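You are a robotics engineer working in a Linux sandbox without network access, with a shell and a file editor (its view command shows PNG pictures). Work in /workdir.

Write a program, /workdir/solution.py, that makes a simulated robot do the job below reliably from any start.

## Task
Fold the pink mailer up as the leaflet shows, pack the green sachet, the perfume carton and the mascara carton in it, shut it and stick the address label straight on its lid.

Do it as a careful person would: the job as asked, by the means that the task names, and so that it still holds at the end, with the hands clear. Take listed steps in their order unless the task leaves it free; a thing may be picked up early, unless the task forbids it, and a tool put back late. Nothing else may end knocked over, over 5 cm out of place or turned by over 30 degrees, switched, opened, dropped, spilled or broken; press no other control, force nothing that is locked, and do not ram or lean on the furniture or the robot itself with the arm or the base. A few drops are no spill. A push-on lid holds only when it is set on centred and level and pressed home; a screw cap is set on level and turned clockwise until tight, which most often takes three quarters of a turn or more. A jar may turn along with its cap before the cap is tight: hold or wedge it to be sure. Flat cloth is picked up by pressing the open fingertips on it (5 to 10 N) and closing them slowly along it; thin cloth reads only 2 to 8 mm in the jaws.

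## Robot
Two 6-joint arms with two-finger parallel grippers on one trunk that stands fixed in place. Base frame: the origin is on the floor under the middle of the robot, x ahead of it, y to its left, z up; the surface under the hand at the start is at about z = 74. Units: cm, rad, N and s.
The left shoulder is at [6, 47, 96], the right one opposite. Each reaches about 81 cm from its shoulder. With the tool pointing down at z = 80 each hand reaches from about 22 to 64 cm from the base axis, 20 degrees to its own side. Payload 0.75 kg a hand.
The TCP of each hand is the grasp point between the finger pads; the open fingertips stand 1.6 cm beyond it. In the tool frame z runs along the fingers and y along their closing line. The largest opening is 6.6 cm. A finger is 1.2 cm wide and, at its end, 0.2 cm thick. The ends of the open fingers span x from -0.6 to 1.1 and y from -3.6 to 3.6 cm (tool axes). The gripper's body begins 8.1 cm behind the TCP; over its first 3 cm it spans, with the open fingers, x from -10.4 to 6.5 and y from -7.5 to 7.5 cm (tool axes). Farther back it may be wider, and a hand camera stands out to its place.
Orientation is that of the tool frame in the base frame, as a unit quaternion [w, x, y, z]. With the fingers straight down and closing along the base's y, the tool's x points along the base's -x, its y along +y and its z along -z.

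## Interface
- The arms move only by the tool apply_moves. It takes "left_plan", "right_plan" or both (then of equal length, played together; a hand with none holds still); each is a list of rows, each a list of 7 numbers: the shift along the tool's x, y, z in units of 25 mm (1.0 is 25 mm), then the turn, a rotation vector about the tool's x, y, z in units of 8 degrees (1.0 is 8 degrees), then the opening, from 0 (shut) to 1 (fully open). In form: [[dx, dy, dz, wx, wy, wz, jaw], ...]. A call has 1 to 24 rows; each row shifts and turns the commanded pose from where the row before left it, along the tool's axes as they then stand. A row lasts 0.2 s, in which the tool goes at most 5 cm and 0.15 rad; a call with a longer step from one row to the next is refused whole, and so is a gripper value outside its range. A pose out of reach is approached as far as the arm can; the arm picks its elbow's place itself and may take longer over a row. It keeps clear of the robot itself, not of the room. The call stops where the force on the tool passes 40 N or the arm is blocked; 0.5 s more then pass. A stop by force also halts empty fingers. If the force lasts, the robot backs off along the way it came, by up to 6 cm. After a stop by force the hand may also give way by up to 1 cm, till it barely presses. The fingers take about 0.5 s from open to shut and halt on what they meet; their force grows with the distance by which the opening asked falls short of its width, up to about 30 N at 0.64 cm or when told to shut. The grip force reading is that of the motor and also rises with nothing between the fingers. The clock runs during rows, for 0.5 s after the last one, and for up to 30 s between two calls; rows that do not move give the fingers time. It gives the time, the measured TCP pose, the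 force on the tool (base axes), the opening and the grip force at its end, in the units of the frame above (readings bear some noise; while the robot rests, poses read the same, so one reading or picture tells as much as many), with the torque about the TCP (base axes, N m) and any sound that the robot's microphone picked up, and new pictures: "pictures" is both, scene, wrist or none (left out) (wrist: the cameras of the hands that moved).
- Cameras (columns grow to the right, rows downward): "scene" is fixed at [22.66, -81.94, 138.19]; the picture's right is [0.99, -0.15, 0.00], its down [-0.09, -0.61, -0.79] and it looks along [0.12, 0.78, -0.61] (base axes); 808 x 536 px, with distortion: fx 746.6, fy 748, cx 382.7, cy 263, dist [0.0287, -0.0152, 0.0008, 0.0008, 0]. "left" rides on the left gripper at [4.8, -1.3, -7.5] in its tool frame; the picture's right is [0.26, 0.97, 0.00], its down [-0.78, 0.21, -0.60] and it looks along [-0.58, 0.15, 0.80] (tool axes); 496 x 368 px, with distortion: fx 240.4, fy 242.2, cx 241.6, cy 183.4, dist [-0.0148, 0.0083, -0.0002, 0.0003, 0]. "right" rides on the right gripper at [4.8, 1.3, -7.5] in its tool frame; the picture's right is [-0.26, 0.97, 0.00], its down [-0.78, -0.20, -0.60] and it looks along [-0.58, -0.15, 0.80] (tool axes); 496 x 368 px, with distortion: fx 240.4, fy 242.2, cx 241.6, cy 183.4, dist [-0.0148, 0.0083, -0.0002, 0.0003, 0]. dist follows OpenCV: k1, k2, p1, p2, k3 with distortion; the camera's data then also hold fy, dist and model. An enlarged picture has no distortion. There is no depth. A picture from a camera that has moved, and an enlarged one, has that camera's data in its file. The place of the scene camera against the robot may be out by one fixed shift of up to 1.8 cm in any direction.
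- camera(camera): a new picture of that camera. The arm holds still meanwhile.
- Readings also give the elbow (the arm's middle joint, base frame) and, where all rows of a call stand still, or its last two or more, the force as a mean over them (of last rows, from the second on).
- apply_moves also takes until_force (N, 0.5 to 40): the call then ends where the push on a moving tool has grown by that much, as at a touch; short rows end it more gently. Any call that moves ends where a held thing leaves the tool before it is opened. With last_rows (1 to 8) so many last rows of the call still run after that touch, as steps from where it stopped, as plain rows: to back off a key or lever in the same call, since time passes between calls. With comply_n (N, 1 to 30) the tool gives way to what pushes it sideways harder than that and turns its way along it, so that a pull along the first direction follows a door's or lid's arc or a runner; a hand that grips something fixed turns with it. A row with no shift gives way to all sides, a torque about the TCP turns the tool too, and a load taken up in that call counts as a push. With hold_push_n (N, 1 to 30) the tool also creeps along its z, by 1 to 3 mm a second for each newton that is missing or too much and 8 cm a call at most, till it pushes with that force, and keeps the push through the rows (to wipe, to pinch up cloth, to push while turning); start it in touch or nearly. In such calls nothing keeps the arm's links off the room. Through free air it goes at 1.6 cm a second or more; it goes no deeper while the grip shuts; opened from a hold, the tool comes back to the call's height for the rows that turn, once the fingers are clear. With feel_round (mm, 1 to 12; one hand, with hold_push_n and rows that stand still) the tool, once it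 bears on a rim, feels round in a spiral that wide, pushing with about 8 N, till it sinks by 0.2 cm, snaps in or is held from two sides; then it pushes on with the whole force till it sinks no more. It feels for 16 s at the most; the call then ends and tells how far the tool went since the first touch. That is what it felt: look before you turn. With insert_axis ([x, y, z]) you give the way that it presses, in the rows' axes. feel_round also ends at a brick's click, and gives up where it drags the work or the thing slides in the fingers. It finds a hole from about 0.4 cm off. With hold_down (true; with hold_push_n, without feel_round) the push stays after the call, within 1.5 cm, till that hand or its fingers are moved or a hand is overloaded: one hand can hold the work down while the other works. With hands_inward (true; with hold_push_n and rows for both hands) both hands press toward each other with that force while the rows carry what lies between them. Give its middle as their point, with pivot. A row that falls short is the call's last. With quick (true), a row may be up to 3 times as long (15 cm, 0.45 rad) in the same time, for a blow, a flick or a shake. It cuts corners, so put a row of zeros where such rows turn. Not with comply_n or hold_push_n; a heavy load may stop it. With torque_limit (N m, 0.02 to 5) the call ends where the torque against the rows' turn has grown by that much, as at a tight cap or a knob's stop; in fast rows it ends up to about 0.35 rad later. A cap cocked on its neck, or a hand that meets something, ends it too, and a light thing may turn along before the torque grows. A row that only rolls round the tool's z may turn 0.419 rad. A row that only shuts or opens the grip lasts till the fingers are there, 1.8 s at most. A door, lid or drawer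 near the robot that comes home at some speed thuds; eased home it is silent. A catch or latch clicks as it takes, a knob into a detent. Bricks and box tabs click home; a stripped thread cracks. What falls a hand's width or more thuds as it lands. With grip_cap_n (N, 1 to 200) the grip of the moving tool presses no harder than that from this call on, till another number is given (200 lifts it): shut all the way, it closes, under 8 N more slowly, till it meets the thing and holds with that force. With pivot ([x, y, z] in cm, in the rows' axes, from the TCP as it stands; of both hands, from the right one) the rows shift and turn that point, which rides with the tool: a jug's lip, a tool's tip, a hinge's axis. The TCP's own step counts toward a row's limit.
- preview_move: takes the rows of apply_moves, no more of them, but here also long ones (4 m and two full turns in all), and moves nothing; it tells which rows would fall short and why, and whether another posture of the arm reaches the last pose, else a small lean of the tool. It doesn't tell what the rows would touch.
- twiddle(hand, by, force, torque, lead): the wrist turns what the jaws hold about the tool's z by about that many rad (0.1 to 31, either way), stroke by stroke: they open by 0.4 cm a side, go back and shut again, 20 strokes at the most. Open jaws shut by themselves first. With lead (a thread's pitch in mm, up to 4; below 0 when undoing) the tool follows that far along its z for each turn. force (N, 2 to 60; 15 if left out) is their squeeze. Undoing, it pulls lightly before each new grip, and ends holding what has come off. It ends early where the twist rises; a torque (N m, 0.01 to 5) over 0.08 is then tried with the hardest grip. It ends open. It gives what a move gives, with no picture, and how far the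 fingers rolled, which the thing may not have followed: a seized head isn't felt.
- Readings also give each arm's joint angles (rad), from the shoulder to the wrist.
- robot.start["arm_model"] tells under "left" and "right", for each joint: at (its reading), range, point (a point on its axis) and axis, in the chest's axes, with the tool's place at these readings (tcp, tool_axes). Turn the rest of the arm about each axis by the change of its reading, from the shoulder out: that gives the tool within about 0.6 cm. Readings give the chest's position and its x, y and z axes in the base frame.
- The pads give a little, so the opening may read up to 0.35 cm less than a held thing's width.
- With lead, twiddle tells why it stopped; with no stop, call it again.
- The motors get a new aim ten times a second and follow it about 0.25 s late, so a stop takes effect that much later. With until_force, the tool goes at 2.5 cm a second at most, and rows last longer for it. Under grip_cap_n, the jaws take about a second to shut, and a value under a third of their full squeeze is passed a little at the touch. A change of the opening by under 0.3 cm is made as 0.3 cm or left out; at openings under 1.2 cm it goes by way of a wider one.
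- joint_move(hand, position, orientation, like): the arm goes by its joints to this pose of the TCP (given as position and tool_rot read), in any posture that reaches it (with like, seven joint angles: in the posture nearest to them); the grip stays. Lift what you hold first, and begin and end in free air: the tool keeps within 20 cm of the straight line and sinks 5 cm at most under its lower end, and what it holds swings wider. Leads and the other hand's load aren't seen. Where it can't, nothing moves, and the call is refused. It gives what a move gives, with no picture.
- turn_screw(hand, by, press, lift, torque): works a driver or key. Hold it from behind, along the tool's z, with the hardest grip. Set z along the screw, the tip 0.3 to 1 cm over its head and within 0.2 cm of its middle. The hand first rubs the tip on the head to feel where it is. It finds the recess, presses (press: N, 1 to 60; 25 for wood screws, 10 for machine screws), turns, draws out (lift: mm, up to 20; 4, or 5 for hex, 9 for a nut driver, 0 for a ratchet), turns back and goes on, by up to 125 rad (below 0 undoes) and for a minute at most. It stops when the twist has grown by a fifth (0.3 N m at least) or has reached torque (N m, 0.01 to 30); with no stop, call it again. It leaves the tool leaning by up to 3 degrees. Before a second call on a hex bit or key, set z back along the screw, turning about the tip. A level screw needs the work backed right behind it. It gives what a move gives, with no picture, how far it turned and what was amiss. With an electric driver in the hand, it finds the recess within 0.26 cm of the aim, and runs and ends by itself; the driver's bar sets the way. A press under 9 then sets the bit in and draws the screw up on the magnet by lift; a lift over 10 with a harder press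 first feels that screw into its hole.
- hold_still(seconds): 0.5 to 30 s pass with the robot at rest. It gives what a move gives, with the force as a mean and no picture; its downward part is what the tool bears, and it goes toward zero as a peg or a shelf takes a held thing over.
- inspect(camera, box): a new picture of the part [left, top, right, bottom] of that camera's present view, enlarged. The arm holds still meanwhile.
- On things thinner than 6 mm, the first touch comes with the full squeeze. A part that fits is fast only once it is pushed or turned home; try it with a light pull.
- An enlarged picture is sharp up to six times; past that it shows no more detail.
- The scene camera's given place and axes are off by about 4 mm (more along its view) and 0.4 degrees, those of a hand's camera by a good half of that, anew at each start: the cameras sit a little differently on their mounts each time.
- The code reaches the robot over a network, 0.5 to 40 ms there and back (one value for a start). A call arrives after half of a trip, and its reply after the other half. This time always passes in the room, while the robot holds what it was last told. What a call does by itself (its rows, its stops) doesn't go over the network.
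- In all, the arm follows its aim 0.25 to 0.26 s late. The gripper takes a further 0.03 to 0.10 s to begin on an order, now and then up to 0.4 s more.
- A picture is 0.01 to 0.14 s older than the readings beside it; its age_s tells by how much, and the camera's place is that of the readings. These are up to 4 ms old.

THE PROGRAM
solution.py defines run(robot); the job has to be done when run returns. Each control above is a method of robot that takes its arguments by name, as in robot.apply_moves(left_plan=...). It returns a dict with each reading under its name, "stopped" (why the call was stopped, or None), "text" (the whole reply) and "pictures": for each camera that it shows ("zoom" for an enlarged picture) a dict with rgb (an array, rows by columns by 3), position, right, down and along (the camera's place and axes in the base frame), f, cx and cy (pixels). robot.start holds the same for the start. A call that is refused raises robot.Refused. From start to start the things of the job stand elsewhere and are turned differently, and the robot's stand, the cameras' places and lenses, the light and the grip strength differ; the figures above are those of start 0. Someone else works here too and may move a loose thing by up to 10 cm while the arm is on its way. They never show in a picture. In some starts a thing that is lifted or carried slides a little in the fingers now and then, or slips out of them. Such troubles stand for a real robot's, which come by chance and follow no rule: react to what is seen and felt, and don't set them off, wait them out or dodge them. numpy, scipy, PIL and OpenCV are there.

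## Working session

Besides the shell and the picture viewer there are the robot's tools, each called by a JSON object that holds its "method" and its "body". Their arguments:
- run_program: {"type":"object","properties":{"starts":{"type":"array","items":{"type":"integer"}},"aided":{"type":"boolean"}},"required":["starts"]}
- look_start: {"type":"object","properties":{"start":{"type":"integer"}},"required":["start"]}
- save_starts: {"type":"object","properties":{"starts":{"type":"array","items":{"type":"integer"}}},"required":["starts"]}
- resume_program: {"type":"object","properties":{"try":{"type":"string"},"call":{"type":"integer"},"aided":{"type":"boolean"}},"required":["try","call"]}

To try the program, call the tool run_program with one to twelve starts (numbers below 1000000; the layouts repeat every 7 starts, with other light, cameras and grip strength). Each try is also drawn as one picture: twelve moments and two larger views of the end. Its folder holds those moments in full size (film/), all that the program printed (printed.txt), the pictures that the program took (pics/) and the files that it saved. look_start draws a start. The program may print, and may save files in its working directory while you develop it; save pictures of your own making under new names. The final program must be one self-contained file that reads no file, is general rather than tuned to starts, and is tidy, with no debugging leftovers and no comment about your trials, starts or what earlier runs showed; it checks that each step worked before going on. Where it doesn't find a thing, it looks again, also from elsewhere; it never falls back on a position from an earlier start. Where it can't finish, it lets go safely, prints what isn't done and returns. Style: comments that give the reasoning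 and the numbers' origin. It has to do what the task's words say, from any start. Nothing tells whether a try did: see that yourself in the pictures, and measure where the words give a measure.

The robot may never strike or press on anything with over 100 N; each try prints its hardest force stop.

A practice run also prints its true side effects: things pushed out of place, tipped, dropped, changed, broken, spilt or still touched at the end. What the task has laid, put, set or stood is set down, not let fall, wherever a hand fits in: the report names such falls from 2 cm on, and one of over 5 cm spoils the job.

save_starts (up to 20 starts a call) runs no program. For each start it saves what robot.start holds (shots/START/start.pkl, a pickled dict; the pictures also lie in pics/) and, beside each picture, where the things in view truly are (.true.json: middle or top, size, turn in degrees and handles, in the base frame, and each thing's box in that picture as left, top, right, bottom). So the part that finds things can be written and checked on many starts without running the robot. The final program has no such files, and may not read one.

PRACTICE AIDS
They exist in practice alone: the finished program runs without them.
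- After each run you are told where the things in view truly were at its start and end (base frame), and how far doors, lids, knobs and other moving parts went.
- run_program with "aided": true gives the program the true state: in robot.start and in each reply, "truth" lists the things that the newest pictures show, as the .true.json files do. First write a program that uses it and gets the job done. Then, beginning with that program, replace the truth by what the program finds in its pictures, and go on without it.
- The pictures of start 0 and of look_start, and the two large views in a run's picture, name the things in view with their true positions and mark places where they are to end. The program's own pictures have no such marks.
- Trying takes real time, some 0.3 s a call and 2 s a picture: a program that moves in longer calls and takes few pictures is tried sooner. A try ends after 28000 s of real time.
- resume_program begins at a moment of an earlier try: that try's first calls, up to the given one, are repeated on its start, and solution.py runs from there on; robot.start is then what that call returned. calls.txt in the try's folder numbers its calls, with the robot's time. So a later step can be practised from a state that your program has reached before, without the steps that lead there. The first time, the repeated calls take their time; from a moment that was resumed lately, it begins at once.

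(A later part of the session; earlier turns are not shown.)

```bash
cd /workdir/dev; cat p1_motion.py p2_model.py p5_rig.py
```

```text
import re
from collections import namedtuple
from itertools import product

import numpy as np
import cv2
from scipy.spatial.transform import Rotation

HANDS = ("left", "right")
TIP = np.array([0.33, 0, 1.65])     # midway between the fingertips, in the tool frame
HALF_OPEN = 3.3     # half of the largest opening


def rotv(v):
    return cv2.Rodrigues(np.asarray(v, float))[0]


def logr(R):
    return Rotation.from_matrix(R).as_rotvec()


def rx(a):
    c, s = np.cos(a), np.sin(a)
    return np.array([[1, 0, 0], [0, c, -s], [0, s, c]])


def ry(a):
    c, s = np.cos(a), np.sin(a)
    return np.array([[c, 0, s], [0, 1, 0], [-s, 0, c]])


def rz(a):
    c, s = np.cos(a), np.sin(a)
    return np.array([[c, -s, 0], [s, c, 0], [0, 0, 1]])


rad, deg, norm = np.radians, np.degrees, np.linalg.norm
DOWN = np.diag([-1.0, 1.0, -1.0])


def vec(*a):
    return np.array(a, float)


def tool(azimuth, tilt, roll=0):
    """Fingers lean by tilt from straight down toward azimuth. With roll 0 the hand camera hangs
    underneath and the jaws close sideways; with roll +-90 one finger is below the other."""
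    return rz(-rad(azimuth)) @ ry(-rad(tilt)) @ DOWN @ rz(-rad(roll))


SHOULDER = {"left": vec(6, 47, 96), "right": vec(6, -47, 96)}
SIDE = {"left": 1, "right": -1}
UPPER, FORE, HAND = vec(5.96, 0, 30), 30.0, 19.97
WRIST_RANGE = 3.03
STIFFNESS = vec(80, 260, 185, 37, 75, 37)
LAG = vec(4, 11.5, 9.5, 3, 3, 5) * 1e-3
SAG = vec(0, 5.5, -1.5, 0, 0, 0) * 1e-3


def chain(hand, q):
    """TCP, tool axes, and each joint's point and axis, for angles counted the same way on both arms."""
    R = rz(q[0]); p = SHOULDER[hand]
    points, axes = [p, p], [R[:, 2], R[:, 1]]
    R = R @ ry(q[1]); p = p + R @ UPPER
    points.append(p); axes.append(R[:, 1])
    R = R @ ry(q[2]); p = p + FORE * R[:, 2]
    points += [p, p, p]; axes.append(R[:, 2])
    R = R @ rz(q[3]); axes.append(R[:, 1])
    R = R @ ry(q[4]); axes.append(R[:, 2])
    R = R @ rz(q[5])
    return p + HAND * R[:, 2], R, np.array(points), np.array(axes)


def joints(hand, p, R, near=None):
    """Elbow-up inverse of chain(); None where the wrist is out of reach."""
    w = p - HAND * R[:, 2] - SHOULDER[hand]
    upper, crank = norm(UPPER), np.arctan2(UPPER[0], UPPER[2])
    c = (w @ w - upper ** 2 - FORE ** 2) / (2 * upper * FORE)
    if abs(c) > 0.995:
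        return None
    bend, yaw = np.arccos(c), np.arctan2(w[1], w[0])
    lift = np.arctan2(np.hypot(w[0], w[1]), w[2]) - np.arctan2(FORE * np.sin(bend), upper + FORE * np.cos(bend)) - crank
    M = (rz(yaw) @ ry(lift + bend + crank)).T @ R
    a, b, c = np.arctan2(M[1, 2], M[0, 2]), np.arccos(np.clip(M[2, 2], -1, 1)), np.arctan2(M[2, 1], -M[2, 0])
    q = vec(yaw, lift, bend + crank, a, b, c)
    if near is not None:
        other = q + vec(0, 0, 0, np.pi, -2 * b, np.pi)
        both = [near + (x - near + np.pi) % (2 * np.pi) - np.pi for x in (q, other)]
        q = min(both, key=lambda x: norm(x - near))
    return q


def read_joints(reply, hand):
    a, s = reply[hand + "_joint angles"], -SIDE[hand]
    return vec(s * a[0], a[1], a[3], s * a[4], a[5], s * a[6])


def read_pose(reply, hand):
    w, x, y, z = reply[hand + "_tool_rot"]
    return vec(*reply[hand + "_position"]), Rotation.from_quat([x, y, z, w]).as_matrix()


TABLE = 74.0
HALF = 0.15         # half of the card's thickness


def blank():
    """The die-cut as {name: (parent, hinge place, direction away from the hinge, outline)}.

    Flat coordinates in cm: u runs toward the lid, v to the left, from the middle of the floor.
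    Every outline starts and ends on its own hinge."""
    def both(half):
        return half + [(u, -v) for u, v in half[::-1]]

    def along(half):
        return half + [(-u, v) for u, v in half[::-1]]

    panels = {
        "floor": (None, 0, (0, 0), [(-5.66, 9.31), (5.66, 9.31), (5.66, -9.31), (-5.66, -9.31)]),
        "front": ("floor", 5.66, (-1, 0), both([(-5.66, 8.98), (-11.9, 8.98)])),
        "back": ("floor", 5.66, (1, 0), both([(5.66, 8.98), (11.97, 8.98)])),
        "lid": ("back", 11.97, (1, 0), both([(11.97, 8.18), (22.8, 8.18)])),
        "flap": ("lid", 22.8, (1, 0), both([(22.8, 7.7), (26.3, 7.7), (27.3, 7.43), (28.03, 6.7), (28.3, 5.7)])),
    }
    ear = [(5.9, 8.98), (5.9, 13.75), (6.35, 14.22), (10.05, 14.22), (11.45, 11.7), (11.65, 8.98)]
    wing = [(12.1, 8.18), (12.25, 8.9), (12.6, 9.8), (13.25, 10.8), (14.2, 11.8), (15.6, 12.85), (16.75, 13.55),
            (20.15, 13.55), (22.05, 8.18)]
    for hand, s in SIDE.items():
        for name, parent, hinge, outline in (
                ("outer", "floor", 9.31, along([(5.7, 9.31), (5.7, 15.64)])),
                ("top", hand + " outer", 15.64, along([(5.3, 15.64), (5.3, 16.33)])),
                ("inner", hand + " top", 16.33, along([(5.3, 16.33), (5.0, 22.33)])),
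                ("front ear", "front", 8.98, [(-u, v) for u, v in ear]),
                ("back ear", "back", 8.98, ear),
                ("wing", "lid", 8.18, wing)):
            panels[hand + " " + name] = (parent, hinge, (0, s), [(u, s * v) for u, v in outline])
    return panels


PANELS = blank()
NAMES = list(PANELS)
INDEX = {name: i for i, name in enumerate(NAMES)}
PARENT = [INDEX.get(PANELS[n][0]) for n in NAMES]
OUTLINE = [np.c_[PANELS[n][3], np.zeros(len(PANELS[n][3]))] for n in NAMES]
AWAY = np.array([(*PANELS[n][2], 0) for n in NAMES], float)
HINGE = AWAY * np.array([PANELS[n][1] for n in NAMES])[:, None]
UP = vec(0, 0, 1)
AXIS = np.cross(AWAY, UP)
CARRIES = np.eye(len(NAMES), dtype=bool)        # CARRIES[a, b]: turning hinge a moves panel b
for _i in range(1, len(NAMES)):
    CARRIES[:, _i] |= CARRIES[:, PARENT[_i]]


def inward_sides(outline):
    """Unit normals and offsets of an outline's sides: a point p is inside where normals @ p > offsets."""
    d = np.roll(outline, -1, 0) - outline
    n = np.cross(UP, d) / norm(d, axis=1)[:, None]
    n *= np.sign(n[0] @ (outline.mean(0) - outline[0]))
    return n, (n * outline).sum(1)


SIDES = [inward_sides(o) for o in OUTLINE]


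def rim_samples(spacing=0.45):
    """Points along all rims: panel, place, outward normal and the hinge they lie on (0 for a cut edge)."""
    rows = []
    for i, outline in enumerate(OUTLINE):
        for a, b, n in zip(outline, np.roll(outline, -1, 0), SIDES[i][0]):
            count = max(1, int(norm(b - a) / spacing))
            for t in (np.arange(count) + 0.5) / count:
                p = a + (b - a) * t
                crease = [j for j in range(1, len(NAMES)) if (j == i or PARENT[j] == i)
                          and abs((p - HINGE[j]) @ AWAY[j]) < 1e-6
                          and abs(p - (OUTLINE[j][0] + OUTLINE[j][-1]) / 2).max() < norm(OUTLINE[j][0] - OUTLINE[j][-1]) / 2]
                notch = NAMES[i] == "front" and p[0] < -11 and abs(p[1]) < 1.3
                tab = NAMES[i].endswith("inner") and abs(p[1]) > 22.2 and 1.6 < abs(p[0]) < 4.3
                if not notch and not tab:
                    rows.append((i, p, -n, crease[0] if crease else 0))
    for s in (1, -1):
        for e in (1, -1):
            for u in (2.2, 2.7, 3.2, 3.7):      # the four slots in the floor
                rows += [(0, vec(e * u, s * 8.4, 0), vec(0, s, 0), 0), (0, vec(e * u, s * 8.95, 0), vec(0, -s, 0), 0)]
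            rows += [(0, vec(e * 1.8, s * 8.67, 0), vec(e, 0, 0), 0), (0, vec(e * 4.15, s * 8.67, 0), vec(-e, 0, 0), 0)]
    for a in (-0.9, -0.3, 0.3, 0.9):            # the thumb notch in the front wall
        d = vec(np.cos(a), np.sin(a), 0)
        rows.append((INDEX["front"], vec(-11.9, 0, 0) + 1.1 * d, -d, 0))
    return [np.array(column) for column in zip(*rows)]


RIM_PANEL, RIM_POINT, RIM_OUT, RIM_CREASE = rim_samples()


def placed(state):
    """Each panel's rotation and shift from flat coordinates into the base frame.

    state holds the floor's x, y, yaw, lift, two tilts, and then the sixteen fold angles (rad)."""
    R, t = np.empty((len(NAMES), 3, 3)), np.empty((len(NAMES), 3))
    R[0] = rotv((state[4], state[5], 0)) @ rz(state[2])
    t[0] = state[0], state[1], TABLE + HALF + state[3]
    for i in range(1, len(NAMES)):
        p = PARENT[i]
        R[i] = R[p] @ rotv(AXIS[i] * state[5 + i])
        t[i] = t[p] + (R[p] - R[i]) @ HINGE[i]
    return R, t


def panel_index(hand, name):
    return INDEX[name if name in INDEX else hand + " " + name]


def locate(folds, panel, u, v, behind=0.0):
    """Where a point of the blank's left half gets to, and its panel's axes, in the mailer's frame.

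    folds gives degrees by panel name. The point lies behind the card's middle plane by that much,
    toward the face that lay on the table."""
    i, p, R = panel_index("left", panel), vec(u, v, -behind), np.eye(3)
    while i:
        turn = rotv(AXIS[i] * rad(folds[NAMES[i].replace("left ", "")]))
        i, p, R = PARENT[i], HINGE[i] + turn @ (p - HINGE[i]), turn @ R
    return p + HALF * UP, R


def hidden(R, t, eye, points, own):
    """Which points another panel hides from the eye."""
    blocked = np.zeros(len(points), bool)
    for i, (n, offset) in enumerate(SIDES):
        e, p = (eye - t[i]) @ R[i], (points - t[i]) @ R[i]
        side = np.sign(e[2])
        behind = np.nonzero((p[:, 2] * side < HALF - 0.04) & (own != i))[0]
        p = p[behind]
        hit = p + (e - p) * ((side * HALF - p[:, 2]) / (e[2] - p[:, 2] + 1e-9))[:, None]
        blocked[behind[(hit @ n.T > offset + 0.01).all(1)]] = True
    return blocked


class Blocked(Exception):
    """The robot stopped a move before its end."""


# A waypoint in the base frame: the place midway between the fingertips, the tool's axes, the opening,
# the push wanted on the surroundings (N), and the most the tips may travel in a row on the way there.
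Way = namedtuple("Way", "tip R jaw push step")


class Rig:
    """Moves the true fingertips along waypoints, through the estimated errors of the arms."""

    def __init__(self, robot):
        self.robot, self.last, self.belief = robot, robot.start, Belief()
        self.command, self.q, self.lag, self.way, self.rows = {}, {}, {}, {}, {}
        for hand in HANDS:
            self.resync(hand, 1.0)

    def resync(self, hand, jaw):
        """Take the measured pose as the commanded one, as the robot does after a stop."""
        self.command[hand] = read_pose(self.last, hand)
        self.q[hand], self.lag[hand], self.rows[hand] = read_joints(self.last, hand), np.zeros(6), []
        self.way[hand] = Way(*self.pose(hand), jaw, np.zeros(3), 1)

    def pose(self, hand):
        p, R = true_chain(hand, read_joints(self.last, hand), self.belief.x)[:2]
        return p + R @ TIP, R

    def frame(self):
        x, y, yaw = self.belief.x[:3]
        return vec(x, y, TABLE), rz(yaw)

    def folds(self, hand):
        """The fold angles in degrees, those of the side panels being the ones on this hand's side."""
        return {name.replace(hand + " ", ""): deg(self.belief.x[5 + i]) for i, name in enumerate(NAMES) if i}

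    def touch(self, hand, height):
        """The shut fingertips bear on something of known height, which corrects the arm's errors."""
        p, R, points, axes = true_chain(hand, read_joints(self.last, hand), self.belief.x)
        tip = p + R @ TIP
        lowest = tip[2] - 0.5 * abs(R[2, 0]) - 0.2 * abs(R[2, 1])
        row = np.zeros(SIZE)
        row[ARM[hand]][:12] = np.r_[np.cross(axes, tip - points)[:, 2], UP, np.cross(np.eye(3), tip - points[0])[:, 2]]
        self.belief.measure(row, TABLE + height - lowest, 0.2)

    def at(self, hand, place, lean, jaw, finger=0, push=(0, 0, 0), step=4.0, frame=None):
        """A waypoint in the mailer's frame, mirrored so that one description serves both hands.

        place and push are (toward the lid, toward this hand's side, up from the table). lean is
        (azimuth, tilt, roll) as for tool(), the azimuth counted from the lid's direction toward the
        other hand's side. finger 1 or -1 puts that finger's tip at the place; with roll 90, finger 1
        is the lower one."""
        origin, B = frame or self.frame()
        s = SIDE[hand]
        mirror = np.diag([1, s, 1])
        R = B @ mirror @ (tool(*lean) if isinstance(lean, tuple) else lean) @ mirror
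        tip = origin + B @ (vec(*place) * (1, s, 1)) - R[:, 1] * s * finger * HALF_OPEN * jaw
        return Way(tip, R, jaw, B @ (vec(*push) * (1, s, 1)), step)

    def motor_angles(self, hand, tip, R):
        """The joint readings at which the true fingertips are at this pose."""
        e = self.belief.x[ARM[hand]]
        B, S = rotv(e[9:12]), SHOULDER[hand]
        q = joints(hand, S + (tip - R @ TIP - S - e[6:9]) @ B, B.T @ R)
        if q is None:
            raise Blocked(f"the {hand} hand cannot reach {tip.round(1)}")
        q -= e[:6]
        if abs(q[5]) > 2.6 and q[5] * self.q[hand][5] < -5:     # just past the stop: stay there rather than spin round
            q[5] = np.sign(self.q[hand][5]) * WRIST_RANGE
        q[[3, 5]] = np.clip(q[[3, 5]], -WRIST_RANGE, WRIST_RANGE)
        return q

    def add_row(self, hand, tip, R, jaw, push):
        q = self.motor_angles(hand, tip, R)
        # Friction leaves each joint behind its command by LAG, and a push bends it by torque / STIFFNESS.
        self.lag[hand] = np.clip(self.lag[hand] + 2 * (q - self.q[hand]), -LAG, LAG)
        self.q[hand] = q
        points, axes = chain(hand, q)[2:]
        goal = chain(hand, q + self.lag[hand] - SAG + np.cross(axes, (tip - points) / 100) @ push / STIFFNESS)[:2]
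        self.rows[hand].append((*goal, float(jaw)))

    def queue(self, hand, path):
        """The tips go in straight lines. The tool turns as the joints would, which keeps the wrist in its range."""
        for b in path:
            a = self.way[hand]
            start, end = self.motor_angles(hand, a.tip, a.R), self.motor_angles(hand, b.tip, b.R)

            def axes(t):
                return true_chain(hand, start + (end - start) * t, self.belief.x)[1]

            turn = max(6 * norm(logr(axes(t / 6).T @ axes((t + 1) / 6))) for t in range(6))
            count = int(max(norm(b.tip - a.tip) / b.step, turn / 0.135, abs(end - start).max() / 0.25, norm(b.push - a.push) / 8) - 1e-6) + 1
            for t in np.arange(1, count + 1) / count:
                tip, jaw, push = (u + (v - u) * t for u, v in ((a.tip, b.tip), (a.jaw, b.jaw), (a.push, b.push)))
                self.add_row(hand, tip, axes(t), np.clip(jaw, 0, 1), push)
            self.way[hand] = b

    def plan(self, ways):
        """Queue {hand: waypoints}; the hands set out together, after all that was queued before."""
        for hand, path in ways.items():
            self.queue(hand, path)
        self.pause(0)

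    def pause(self, rows):
        length = max(map(len, self.rows.values())) + rows
        for hand, queued in self.rows.items():
            queued += [queued[-1] if queued else (*self.command[hand], float(self.way[hand].jaw))] * (length - len(queued))

    def call(self, name, **arguments):
        reply = getattr(self.robot, name)(**arguments)
        self.last = {**self.last, "pictures": {}, **reply}
        return reply

    def steps_to(self, goals):
        """Rows that take both commanded poses to these, split so that none passes 5 cm or 0.15 rad."""
        moves = {hand: (goals[hand][0] - p, logr(A.T @ goals[hand][1])) for hand, (p, A) in self.command.items()}
        parts = int(max(max(norm(shift) / 4.9, norm(turn) / 0.148) for shift, turn in moves.values())) + 1
        rows = [{hand: [*map(float, shift @ self.command[hand][1] @ rotv(turn * i / parts) / 2.5 / parts),
                        *map(float, deg(turn) / 8 / parts), goals[hand][2]] for hand, (shift, turn) in moves.items()} for i in range(parts)]
        return rows

    def play(self, pictures=None, chunk=24, carrying=False, **options):
        """Send the queued rows. A picture is up to 0.14 s older than its readings, so a still row precedes it."""
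        self.pause(1 if pictures else 0)
        todo = [dict(zip(HANDS, goals)) for goals in zip(*(self.rows[hand] for hand in HANDS))]
        self.rows = {hand: [] for hand in HANDS}
        while todo:
            rows, done = [], []
            for goals in todo:
                more = self.steps_to(goals)
                if rows and len(rows) + len(more) > chunk:
                    break
                rows += more
                done.append(len(rows))
                self.command = {hand: goals[hand][:2] for hand in HANDS}
            if pictures and len(done) == len(todo):
                options["pictures"] = pictures
            reply = self.call("apply_moves", **{hand + "_plan": [row[hand] for row in rows] for hand in HANDS}, **options)
            trouble = reply["stopped"] or ("out of reach" in reply["text"] and "a pose was out of reach")
            if trouble:
                row = re.search(r"stopped in row (\d+)", reply["text"])
                done = [n for n in done if n < (int(row[1]) if row else len(rows))]
                if carrying or "left the tool" not in trouble:
                    for hand in HANDS:
                        self.resync(hand, todo[len(done)][hand][2])
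                    raise Blocked(trouble)
                # Card that slides between the fingers while it is being folded is no mishap: go on from here.
                self.command = {hand: read_pose(self.last, hand) for hand in HANDS}
            todo = todo[len(done):]

    def views(self):
        return [View(picture, *((name, read_joints(self.last, name)) if name in HANDS else ()))
                for name, picture in self.last["pictures"].items()]
```

```bash
cd /workdir/dev; cat p6_fold.py; cat d_dev.py s1.py s3.py; cat chk.sh mk.sh
```

```text
BENCH = vec(38.5, 1.0, 0.0)     # x, y, yaw at which both arms reach every panel and clear the stand
OTHER = {"left": "right", "right": "left"}
ramp = np.interp


def both(rig, *place, **options):
    return {hand: [rig.at(hand, *place, **options)] for hand in HANDS}


def press(rig, hand, place, lean, force, jaw=0, above=3.0):
    """Waypoints that bring a hand down on the card, to hold it to the table."""
    return [rig.at(hand, (*place, above), lean, jaw), rig.at(hand, (*place, 0.7), lean, jaw, step=2),
            rig.at(hand, (*place, 0.3), lean, jaw, push=(0, 0, -force), step=1)]


def rise(rig, hand, height):
    way = rig.way[hand]
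    return [way._replace(tip=way.tip + UP * z, push=np.zeros(3), step=step) for z, step in ((1, 1), (height, 3))]


def swing(hinge, radius, angle, behind=0.0):
    """Distance out and height of a point on a panel raised by angle, or behind its outer face."""
    c, s = np.cos(rad(angle)), np.sin(rad(angle))
    return hinge + radius * c + behind * s, HALF + radius * s - behind * c


def square_up(rig):
    lean, place = (90, 25, 90), (3, 13)
    start = rig.belief.x[:3].copy()
    rig.plan({hand: press(rig, hand, place, (90 + SIDE[hand] * deg(start[2]), 25, 90), 14) for hand in HANDS})
    steps = int(max(norm((BENCH - start)[:2]), 13 * abs(start[2] - BENCH[2])) / 1.5) + 1
    for t in np.arange(1, steps + 1) / steps:
        x, y, yaw = start + (BENCH - start) * t
        for hand in HANDS:
            way = rig.way[hand]
            tip = rig.at(hand, (*place, 0.3), lean, 0, frame=(vec(x, y, TABLE), rz(yaw))).tip
            drag = 6 * (tip - way.tip) / norm(tip - way.tip)
            rig.queue(hand, [way._replace(tip=tip, push=drag - 14 * UP, step=2)])
    rig.pause(2)
    rig.plan({hand: rise(rig, hand, 5) for hand in HANDS})
    rig.expect_pose(BENCH)
    rig.look()


def hold(rig, hand, place, lean, force=15):
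    """Press the card to the table with the shut fingertips, once the hand hovers over the place."""
    rig.plan({hand: press(rig, hand, place, lean, 10)[1:]})
    rig.pause(1)
    rig.play()
    rig.touch(hand, 2 * HALF)
    brace(rig, hand, np.zeros(3), force)


def brace(rig, hand, against, force=15):
    """The holder pushes back by most of what the other hand pushes; the table's friction takes the rest."""
    rig.queue(hand, [rig.way[hand]._replace(push=-0.75 * against * vec(1, 1, 0) - force * UP)])


def blend(start, goal, t):
    return {**start, **{name: start[name] + (angle - start[name]) * t for name, angle in goal.items()}}


def slope(R, away):
    """The angle by which a panel with these axes has risen from the table, 0 to 360 degrees."""
    return (deg(np.arctan2(R[2] @ away, away @ R @ away)) + 45) % 360 - 45


Edge = namedtuple("Edge", "panel u v lean finger force")
FRONT_EDGE = Edge("front", -11.9, 3, tool(0, 5, -90), -1, 13)
WING_EDGE = Edge("wing", 17.6, 13.55, ry(-rad(10)) @ tool(90, 25, 90), 1, 13)
SIDE_EDGE = Edge("inner", 0, 22.33, tool(90, 20, 90), 1, 13)


def over_edge(rig, hand, edge, clear=1.0, above=4.0):
    p = locate(rig.folds(hand), *edge[:3])[0]
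    return rig.at(hand, p + clear * AWAY[panel_index("left", edge.panel)] + above * UP, edge.lean, 1, edge.finger)


def pry(rig, hand, edge, goal):
    """One open finger's pad pushes level against a panel's edge and carries it up by friction."""
    folds, away = rig.folds(hand), AWAY[panel_index("left", edge.panel)]
    start, R = locate(folds, *edge[:3])
    first, last = slope(R, away), slope(locate(blend(folds, goal, 1), *edge[:3])[1], away)
    bite, force = np.clip(start[2] - HALF, 0, 1.7), edge.force * ramp(first, (2, 5), (1, 0.85))
    pad = edge.lean[:, 2] @ away / edge.lean[2, 2]

    def at(angle, clear, push, step):
        p = locate(blend(folds, goal, (angle - first) / (last - first)), *edge[:3])[0]
        depth = ramp(angle, (35, 70), (bite, 1.7))
        p += away * (clear - depth * min(pad, np.tan(rad(90 - max(angle, 1))))) - UP * (depth + HALF)
        return rig.at(hand, (*p[:2], max(p[2], 0.05)), edge.lean, 1, edge.finger, push, step)

    down = -3 * UP * (bite < 1.5)
    rig.plan({hand: [over_edge(rig, hand, edge, 0.9, 0.4 - bite)._replace(step=2), at(first, 0.6, down, 1)]})
    angle = first
    while True:
        inward = force * ramp(angle, (0, 3, 6, 20, 30, 45, 90), (0.85, 0.85, 1, 1, 0.85, 0.65, 0.4)) * ramp(angle - first, (0, 30), (ramp(first, (5, 30), (1, 0.2)), 1))
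        rig.queue(hand, [at(angle, 0, -inward * away + (down if angle == first else UP * ramp(angle, (10, 20), (1, -1))), 0.4 if angle < 30 else 0.9)])
        brace(rig, OTHER[hand], rig.way[hand].push)
        rig.pause(int(angle == first))
        if angle == last:
            break
        angle = min(last, angle + np.clip(0.35 * angle, 2.5, 12))
    rig.expect(hand, **goal)
    rig.play(chunk=8)


def sprung(folds):
    """Where creases come to rest after being folded this far."""
    return {name: max(0, 0.55 * (angle - 11)) for name, angle in folds.items()}


def let_go(rig, hand, edge, goal):
    """Ease the panel back to where it will rest, and lift the finger clear."""
    brace(rig, OTHER[hand], np.zeros(3))
    rig.expect(hand, **sprung(goal))
    away = AWAY[panel_index("left", edge.panel)]
    p = locate({**rig.folds(hand), **sprung(goal)}, *edge[:3])[0] + away
    rig.plan({hand: [rig.at(hand, p + z * UP, edge.lean, 1, edge.finger, step=1.5) for z in (0, 3)]})


def lift_edge(rig, hand, edge, goal, spot, lean, enough):
    """Pry until the edge rests at least this high. A finger that slips off leaves a slight set, which
    gives the next try a deeper bite."""
    holder = OTHER[hand]
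    for _ in range(4):
        rig.plan({hand: [over_edge(rig, hand, edge)], holder: [rig.at(holder, (*spot, 3), lean, 0)]})
        rig.look()
        if locate(rig.folds(hand), *edge[:3])[0][2] - HALF >= enough:
            return
        hold(rig, holder, spot, lean)
        pry(rig, hand, edge, goal)
        let_go(rig, hand, edge, goal)
        rig.plan({holder: rise(rig, holder, 2)})
        rig.look()
    raise Blocked(f"the {edge.panel} panel would not lift")


def crease_front(rig):
    lean = (95, 44, 90)
    rig.plan({"left": [rig.at("left", (-6, 6, 10), FRONT_EDGE.lean, 1)], "right": [rig.at("right", (4.5, 9, 6), lean, 0)]})
    lift_edge(rig, "left", FRONT_EDGE, {"front": 33}, (4.5, -0.5), lean, 0.3)


def crease_wing(rig):
    lean = (80, 40, 90)
    rig.plan({"left": rise(rig, "left", 4) + [rig.at("left", (4, 14, 10), (70, 20, 40), 1)], "right": [rig.at("right", (8, 5, 6), lean, 0)]})
    lift_edge(rig, "left", WING_EDGE, {"wing": 45}, (17, 3), lean, 0.3)


def raise_back(rig):
    hand, holder, low, spot, radius = "left", "right", (10, 41, -90), (0.0, -3), 10.8
    u = 5.66 + radius

    def lean(angle):
        bend, skew = ramp(angle, (0, 40, 95), (34, 26, 0)), ramp(angle, (0, 40, 95), (-3, 10, 26))
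        return ry(-rad(angle)) @ rx(rad(bend)) @ rz(-rad(skew)) @ tool(90, 90, 270)

    def at(angle, jaw=1, push=None, step=1.8, v=8.2):
        out, z = swing(5.66, radius, angle, HALF)
        if push is None:
            push = (-3 * np.sin(rad(angle)), -2, 3 * np.cos(rad(angle)))
        return rig.at(hand, (out, v, z), lean(angle), jaw, -1, push=push, step=step)

    rig.plan({hand: [rig.at(hand, (u, 15, 12), (90, 40, 130), 1), rig.at(hand, (u, 16, 9), lean(0), 1, -1),
                     rig.at(hand, (u, 14.5, 0.6), lean(0), 1, -1, step=2)],
              holder: [rig.at(holder, (6, 3, 6), (80, 30, 90), 0), rig.at(holder, (0, 3, 8), (10, 25, -90), 0), rig.at(holder, (*spot, 3), low, 0)]})
    hold(rig, holder, spot, low, 13)
    rig.plan({hand: [rig.at(hand, (u, v, 0.05), lean(0), 1, -1, push=(0, -inward, -2), step=0.9) for v, inward in ((13.5, 0), (8.4, 3))]})
    rig.pause(1)
    rig.play()
    for angles in ((6, 15, 25, 40), (60, 78, 93, 104)):
        rig.plan({hand: [at(a) for a in angles]})
        rig.expect(hand, back=angles[-1])
        rig.play()
        rig.need("back", angles[-1] - 22)
    rig.plan({hand: [at(104, jaw, v=5.8) for jaw in (1, 0.75, 0.5, 0.25, 0)]})
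    rig.pause(2)

    def held(angle, force, step=1.8):
        return at(angle, 0, (0, -0.2 * force, -force), step, 5.8)

    rig.plan({hand: [held(106, 9)]})
    rig.play()
    rig.plan({holder: rise(rig, holder, 1)})
    rig.pause(1)
    rig.play()
    rig.plan({holder: [rig.at(holder, (-4.5, -1, 2.5), (10, 40, -90), 0), rig.at(holder, (-4.5, 20, 5), (10, 38, -90), 0)]})
    rig.play()
    for angle, force in ((125, 9), (141, 10)):
        rig.plan({hand: [held(angle, force, 1)]})
        rig.expect(hand, back=angle)
        rig.play()
    rig.call("hold_still", seconds=6)
    rig.plan({hand: [held(angle, force) for angle, force in ((125, 9), (110, 8), (95, 6), (85, 3))]})
    rig.expect(hand, back=84, wing=10)
    rig.play()
    out, z = swing(5.66, radius, 84)
    rig.plan({hand: [rig.at(hand, (out, 5.8, z), lean(84), 0.7)]})
    rig.pause(2)
    rig.plan({hand: [rig.at(hand, (out, 15, z + 5), lean(84), 0.7)]})
    rig.look()


def raise_front(rig):
    hand, holder, spot, lean = "left", "right", (2, 7.6), (85, 43, 90)
    edge = FRONT_EDGE._replace(v=-2.3)
    rig.plan({hand: [rig.at(hand, (-2, 22, 16), (60, 25, 90), 1), rig.at(hand, (-7, 12, 12), edge.lean, 1)],
              holder: [rig.at(holder, (-4, 18, 10), (60, 15, 60), 0), rig.at(holder, (-1, 16, 9), lean, 0)]})
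    rig.plan({hand: [over_edge(rig, hand, edge)], holder: [rig.at(holder, (*spot, 3), lean, 0)]})
    rig.look()
    hold(rig, holder, spot, lean)
    pry(rig, hand, edge, {"front": 85})
    rig.need("front", 60)

    def go(angle, force):
        p, R = locate({"front": angle}, "front", -10.2, edge.v, HALF)
        rig.queue(hand, [rig.at(hand, p, (0, ramp(angle, (90, 130), (5, 15)), -90), ramp(angle, (100, 140), (1, 0.3)), -1, force * R[:, 2], 1.2)])
        brace(rig, holder, rig.way[hand].push)
        rig.pause(0)

    for angle in (100, 115, 130, 140, 148):
        go(angle, 7)
    rig.expect(hand, front=146)
    rig.play()
    rig.call("hold_still", seconds=6)
    for angle, force in ((130, 4), (110, 2), (90, 0), (70, 0)):
        go(angle, force)
    rig.expect(hand, front=82)
    rig.plan({hand: rise(rig, hand, 5), holder: [rig.at(holder, (0, 9, 3), lean, 0)]})
    rig.look()


FLOOR_SPOT, FLOOR_LEAN = (-1, 2.6), (88, 19, 270)


def take_places(rig, hand, way):
    """The other hand goes to hover over the floor, by way of a place beside the box and clear of the lid."""
    holder = OTHER[hand]
    for h, goal in ((hand, way), (holder, rig.at(holder, (*FLOOR_SPOT, 9), FLOOR_LEAN, 0))):
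        if norm(logr(rig.way[h].R.T @ goal.R)) > 0.8:
            aside = rig.at(h, (-6, 14, 12), FLOOR_LEAN, 0).tip
            rig.queue(h, [rig.way[h]._replace(tip=aside, push=np.zeros(3), step=4), goal._replace(tip=aside)])
    rig.pause(0)
    rig.plan({hand: [way], holder: [rig.at(holder, (*FLOOR_SPOT, 9), FLOOR_LEAN, 0)]})


def fold_ear(rig, hand, ear):
    end, jaws, azimuths = (1, (0.6, 0.35, 0.5), (98, 86, 71)) if ear == "back ear" else (-1, (0.6, 0, 0), (82, 82, 92))
    folds = rig.folds(hand)

    def at(angle, beyond=0.0, clear=0.0, force=0.0, step=1.5):
        radius = ramp(angle, (100, 150), (4.3, 3.2)) + beyond
        p, R = locate({**folds, ear: angle}, ear, end * 6.8, 8.98 + radius, 0.2 + clear)
        lean = ramp(angle, (20, 100, 150), azimuths) + end * max(0, -angle), 53, ramp(angle, (80, 120), (0, 15 * (end > 0)))
        return rig.at(hand, (*p[:2], max(p[2], 1.3)), lean, ramp(angle, (50, 100, 150), jaws), end, force * R[:, 2], step)

    start = folds[ear]
    rig.plan({hand: [way._replace(tip=way.tip + z * UP) for way, z in
                     ((at(start, 2.5, 1.3, step=4), 2.7), (at(start, clear=1.3), 1.5), (at(start, clear=1.3), 0))]})
    rig.play()
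    rig.plan({hand: [at(a, force=2) for a in np.linspace(start, 152, 9)]})
    rig.expect(hand, **{ear: 152})
    rig.play(chunk=3)
    rig.call("hold_still", seconds=4)
    rig.plan({hand: [at(a) for a in (130, 100)] + [rig.at(hand, (0, 16, 5), (90, 52, 0), rig.way[hand].jaw, step=3)]})
    rig.expect(hand, **{ear: 85})
    rig.play()


def fold_ears(rig, hand):
    holder = OTHER[hand]
    rig.plan({h: rise(rig, h, 5) for h in HANDS})
    take_places(rig, hand, rig.at(hand, (0, 16, 6), (90, 52, 0), 0.8))
    rig.plan({holder: [rig.at(holder, (*FLOOR_SPOT, 3), FLOOR_LEAN, 0)]})
    rig.look()
    hold(rig, holder, FLOOR_SPOT, FLOOR_LEAN)
    for ear in ("back ear", "front ear"):
        fold_ear(rig, hand, ear)
        rig.need(hand + " " + ear, 60)
    rig.plan({holder: rise(rig, holder, 3)})
    rig.look()


def straighten(rig, hand):
    holder, lean = OTHER[hand], (90, 19, 270)
    rig.plan({h: rise(rig, h, 5) for h in HANDS})
    take_places(rig, hand, rig.at(hand, (-9, 9, 10), lean, 0))
    rig.plan({holder: [rig.at(holder, (*FLOOR_SPOT, 3), FLOOR_LEAN, 0)]})
    hold(rig, holder, FLOOR_SPOT, FLOOR_LEAN)

    def front(angle, step):
        return rig.at(hand, locate({"front": angle}, "front", -10.3, 7, 0.8)[0], lean, 0, step=step)

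    def back(angle, v, step):
        return rig.at(hand, locate({"back": angle, "lid": 0, "wing": 0}, "wing", 18, v, 0.8)[0], lean, 0, step=step)

    rig.plan({hand: [front(60, 3), front(95, 1)]})
    rig.play("both")
    rig.call("hold_still", seconds=3)
    rig.plan({hand: [front(70, 0.7), rig.at(hand, (-8, 12, 10), lean, 0), rig.at(hand, (-2, 17, 12), lean, 0), back(52, 16.5, 4), back(52, 12, 3), back(93, 12, 1.5)]})
    rig.play("both")
    rig.call("hold_still", seconds=3)
    rig.plan({hand: [back(72, 12, 0.7), back(68, 17, 3)]})
    rig.look()


def crease_side(rig, hand):
    rig.plan({h: rise(rig, h, 5) for h in HANDS})
    take_places(rig, hand, over_edge(rig, hand, SIDE_EDGE, above=7))
    lift_edge(rig, hand, SIDE_EDGE, {"outer": 10, "top": 45, "inner": 45}, FLOOR_SPOT, FLOOR_LEAN, 3.5)


def lift_side(rig, hand):
    holder = OTHER[hand]

    def at(outer, inner, jaw, clear=0.0, beyond=0.0, step=1.5):
        p, R = locate({"outer": outer, "top": 0, "inner": inner}, "inner", 0, 20.2 + beyond, clear)
        return rig.at(hand, p, (90, 90 - outer - inner, 90), jaw, step=step)

    def deep(outer, top, jaw, beyond=0.0, step=1.5):
        p, R = locate({"outer": outer, "top": top}, "top", -3.8, 15.35 + beyond)
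        return rig.at(hand, p, R @ rz(rad(10)) @ tool(90, 90, 90), jaw, step=step)

    rig.plan({hand: [at(0, 70, 1, 1.2, 5, 3)]})
    hold(rig, holder, FLOOR_SPOT, FLOOR_LEAN)
    rig.plan({hand: [at(0, 70, 1, 1.2, -0.3), at(0, 70, 0.6, 0.5), at(0, 70, 0.3), at(0, 70, 0)]})
    rig.pause(2)
    rig.play()
    rig.plan({hand: [at(outer, inner, 0) for outer, inner in ((10, 68), (22, 60), (35, 45), (60, 10))]})
    rig.expect(hand, outer=60, inner=10)
    rig.play()
    rig.plan({hand: [at(42, 5, 0), at(42, 5, 0.8)]})
    rig.pause(2)
    rig.plan({hand: [deep(42, 0, 0.8)]})
    rig.expect(hand, outer=30, inner=25)
    rig.play()
    rig.plan({hand: [deep(42, 0, jaw) for jaw in (0.5, 0.25, 0)]})
    rig.pause(2)
    rig.expect(hand, outer=42, inner=0)
    rig.play("both")
    for outer, top in ((36, 20), (24, 42), (9, 70), (3, 102)):
        rig.plan({hand: [deep(outer, top, 0, 0.3 * min(top / 88, 1))]})
        rig.expect(hand, outer=outer, top=top)
        rig.play()
    rig.call("hold_still", seconds=3)
    rig.plan({hand: [deep(outer, top, 0, 0.3) for outer, top in ((36, 60), (64, 40))]})
    rig.expect(hand, outer=64, top=40)
    rig.play()
    rig.call("hold_still", seconds=2)
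    rig.plan({hand: [deep(38, 56, 0, 0.3), deep(38, 56, 0.8, 0.3)]})
    rig.pause(2)
    rig.plan({hand: [deep(38, 56, 0.8, 9, 3)]})
    rig.expect(hand, outer=35, top=56, inner=18)
    rig.play()


def roll_side(rig, hand):
    holder = OTHER[hand]
    rig.look()

    def at(v, z, tilt, width, force=0.0, step=1.0):
        lean = rx(-rad(tilt)) @ ry(-rad(ramp(tilt, (0, 40), (20, 10)))) @ tool(90, 0, 90)
        return rig.at(hand, (-1.5, v, z), lean, width / (2 * HALF_OPEN), 1, (0, -force, 0), step)

    rig.plan({hand: [at(19.5, 10, 40, 4.8, step=3), at(19.2, 3.9, 48, 4.8, step=2)]})
    rig.play()
    for v in (16, 14, 12.5, 11):
        rig.plan({hand: [at(v, 3.9, 48, 4.8, 1.5)]})
        rig.play()
    rig.expect(hand, outer=90)
    for z, tilt, width in ((4, 48, 4.8), (3.9, 38, 5), (3.8, 28, 5), (3.7, 18, 4.7)):
        rig.plan({hand: [at(9.5, z, tilt, width, 2.5)]})
        rig.expect(hand, top=70, inner=ramp(tilt, (18, 48), (50, 10)))
        rig.play()
    rig.plan({hand: [at(9.5, 3.7, 18, 4.7)]})
    rig.plan({holder: rise(rig, holder, 8) + [rig.at(holder, (-3, 14, 11), FLOOR_LEAN, 0)]})
    rig.play("both")
    for z, tilt, width in ((3.6, 5, 4), (3.1, -2, 3), (2.6, -2, 2), (2.4, 0, 0.6)):
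        rig.plan({hand: [at(9.5, z, tilt, width)]})
        rig.expect(hand, top=90, inner=ramp(width, (0.6, 4), (90, 45)))
        rig.play()
    rig.pause(3)
    rig.play("both")
    rig.plan({hand: [at(10, 2.4, 0, 2.5)]})
    rig.pause(2)
    rig.play("both")

SHORT={n:(n[0].upper() if n[0] in 'lr' and ' ' in n else '')+{'front':'F','back':'B','lid':'Lid','flap':'Flap','outer':'o','top':'t','inner':'i','front ear':'fe','back ear':'be','wing':'w','floor':''}[n.split(' ',1)[1] if ' ' in n else n] for n in NAMES}
def fmt(v): return ' '.join(f'{a:.1f}' for a in v)
def angles(st,seen=NAMES,old=None): return ' '.join(f'{SHORT[n]}{"=" if n in seen else "?"}{deg(st[5+i]):.0f}' for i,n in enumerate(NAMES) if i and (abs(deg(st[5+i]))>1.5 if old is None else abs(deg(st[5+i]-old[5+i]))>1))
class Dev(Rig):
    """aided harness: truth for the mailer, vision for the arms, resumable"""
    verbose=True; shown=None
    def __init__(s,robot):
        s.n=0; s.hist=[]; s.true=np.zeros(22); s.shift=np.zeros(3); s.memo={}
        super().__init__(robot)
        if robot.start['clock']>0:
            best=None
            for f in sorted(glob.glob('/workdir/runs/*/hist2.pkl'))[-40:]:
                for e in pickle.load(open(f,'rb')):
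                    d=abs(e[0]-robot.start['clock'])*.1+np.abs(np.array(e[1])-robot.start['left_position']).sum()+np.abs(np.array(e[2])-robot.start['right_position']).sum()
                    if best is None or d<=best[0]: best=(d,e)
            d=pickle.loads(best[1][3]); print('resume',round(best[0],2),best[1][4])
            s.belief.x,s.belief.cov=d.pop('x'),d.pop('cov'); s.way={h:Way(*w) for h,w in d.pop('way').items()}; s.__dict__.update(d)
        s.upd()
    def upd(s):
        if 'truth' in s.last: s.true=truth_state(s.last['truth'],s.true)
    def mark(s,name):
        d=dict(x=s.belief.x,cov=s.belief.cov,way={h:tuple(w) for h,w in s.way.items()},**{k:getattr(s,k) for k in('command','q','lag','true','shift','memo','n')})
        s.hist.append((s.last['clock'],s.last['left_position'],s.last['right_position'],pickle.dumps(d),name)); pickle.dump(s.hist,open('hist2.pkl','wb'))
        print('== mark',name,'call',s.n,'t',s.last['clock'])
    def call(s,name,**k):
        r=super().call(name,**k); s.n+=1; s.upd()
        if r.get('pictures'): pickle.dump({**{k:v for k,v in s.last.items() if k!='arm_model'},'x':s.belief.x.copy(),'cov':s.belief.cov.copy(),'true':s.true.copy(),'shift':s.shift},open(f'pic{s.n:03d}.pkl','wb'))
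        extra=[l for l in r['text'].split('\n') if any(w in l for w in('short','stopped','sound','click','heard'))]
        if extra: print('  !!',extra)
        if s.verbose and name=='apply_moves':
            o,B=s.frame(); line=f"{s.n} {s.last['clock']:.1f}"
            for h in HANDS:
                if np.abs(np.array(k[h+'_plan'])[:,:6]).sum()>0: line+=f" {h[0]} {fmt((s.pose(h)[0]-o)@B*vec(1,SIDE[h],1))} F {' '.join('%.0f'%f for f in s.last[h+'_wrist_force']@B*vec(1,SIDE[h],1))} w{s.last[h+'_grip_width']:.1f};"
            m=[t for t in s.last.get('truth',[]) if t['name']=='pink mailer']
            seen=[TN.get(t['name'][12:]) for t in s.last.get('truth',[])]; old=s.shown if not r.get('pictures') else None
            s.shown=s.true.copy() if old is None else np.where(abs(deg(s.true-old))>1,s.true,old)
            print(line,angles(s.true,seen,old),'|',fmt(s.true[:3]*vec(1,1,57.3)),*[f"z{t['centre'][2]} t{t['tilt']}" for t in m if t['tilt'] or t['centre'][2]>74.2])
        return r
    log=[]
    def play(s,*a,**k):
        super().play(*a,**k)
        for h in HANDS:
            q=read_joints(s.last,h); s.log.append((s.n,h,joints(h,*s.command[h],q),q,s.last[h+'_wrist_force'],s.last[h+'_ft_torque'],tuple(s.way[h]),s.pose(h)[0],s.q[h].copy()))
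        pickle.dump(s.log,open('log.pkl','wb'))
    def sync(s):
        s.belief.x[BOX]=s.true; s.belief.x[:3]+=s.shift
    def start(s):
        B=s.belief; V=s.views()
        for v in V:
            if v.hand: B.sight_fingers(v)
        B.x[:3]=B.locate_flat(V)[1]
        B.x,B.cov=B.fit(V,None,[B.swivel(v,B.x,9 if v.hand else 2) for v in V],(1.5,1.2,1,.8,.6,.4,.3,.2,.2))
        for place,lean in (((4,13,16),(90,15,90)),((4,12,14),(90,60,170))):
            s.plan({h:[s.at(h,place,lean,1,frame=(s.frame()[0],np.eye(3)))] for h in HANDS}); s.play('wrist'); V=s.views()
            B.x,B.cov=B.fit(V,None,[B.swivel(v,B.x,4) for v in V])
        s.shift=B.x[:3]-s.true[:3]; print('shift',s.shift)
    def ang(s,n): return deg(s.true[5+INDEX[n]])
    def expect(s,hand,**k):
        for n,a in k.items(): s.true[5+panel_index(hand,n)]=rad(a)
    def expect_pose(s,p): pass
    def touch(s,h,z):
        x=s.belief.x.copy(); z0=s.pose(h)[0][2]; super().touch(h,z); s.shift=s.shift+(s.belief.x-x)[:3]; print('  touch',h,'%.2f -> %.2f'%(z0-74,s.pose(h)[0][2]-74))
    pics='both'
    def look(s):
        s.play(s.pics); s.sync()
    def need(s,n,lo):
        if s.ang(n)<lo: s.play('both'); print('FAILED',n,s.ang(n),lo); raise SystemExit
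    def steps(s,*L):
        for name,f in L:
            if name in s.memo: continue
            try: f()
            except SystemExit: return
            except Blocked as e: print('BLOCKED',e); s.play('both'); return
            s.memo[name]=1; s.mark(name)
def square(b):
    for i in range(3):
        if norm((b.belief.x[:3]-BENCH)*(1,1,20))>.8: square_up(b)
def run(robot):
    b=Dev(robot)
    b.steps(('cal',b.start),('square',lambda:square(b)),('front1',lambda:crease_front(b)),
      ('wing',lambda:crease_wing(b)),('back',lambda:raise_back(b)),('front',lambda:raise_front(b)),
      ('earsL',lambda:fold_ears(b,'left')),('earsR',lambda:fold_ears(b,'right')),
      ('straight',lambda:straighten(b,'right')),('pryR',lambda:crease_side(b,'right')),('liftR',lambda:lift_side(b,'right')),('sideR',lambda:roll_side(b,'right')),
      ('pryL',lambda:crease_side(b,'left')),('liftL',lambda:lift_side(b,'left')),('sideL',lambda:roll_side(b,'left')))
def run(robot):
    b=Dev(robot)
    b.steps(('liftR',lambda:lift_side(b,'right')),('sideR',lambda:roll_side(b,'right')))
#!/bin/bash
cd /workdir/dev; python sim.py $1 ${2:-37,-1.5,5} 2>&1 | sed -E 's/ \[[lr] fin-[A-Za-z]{1,3} (0\.[0-9]|-0\.[0-4])@[0-9]+\]//g' | grep -v 'rows [0-9]*$' | cut -c1-300
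#!/bin/bash
# dev build: parts + aided harness + script
cd /workdir/dev; cat p1_motion.py p2_model.py p3_view.py p4_belief.py p5_rig.py p6_fold.py d_truth.py d_dev.py > ../solution.py
echo "OFFLINE=False; VAR=int(os.getcwd().split('start')[-1])" >> ../solution.py; cat "$@" >> ../solution.py
```

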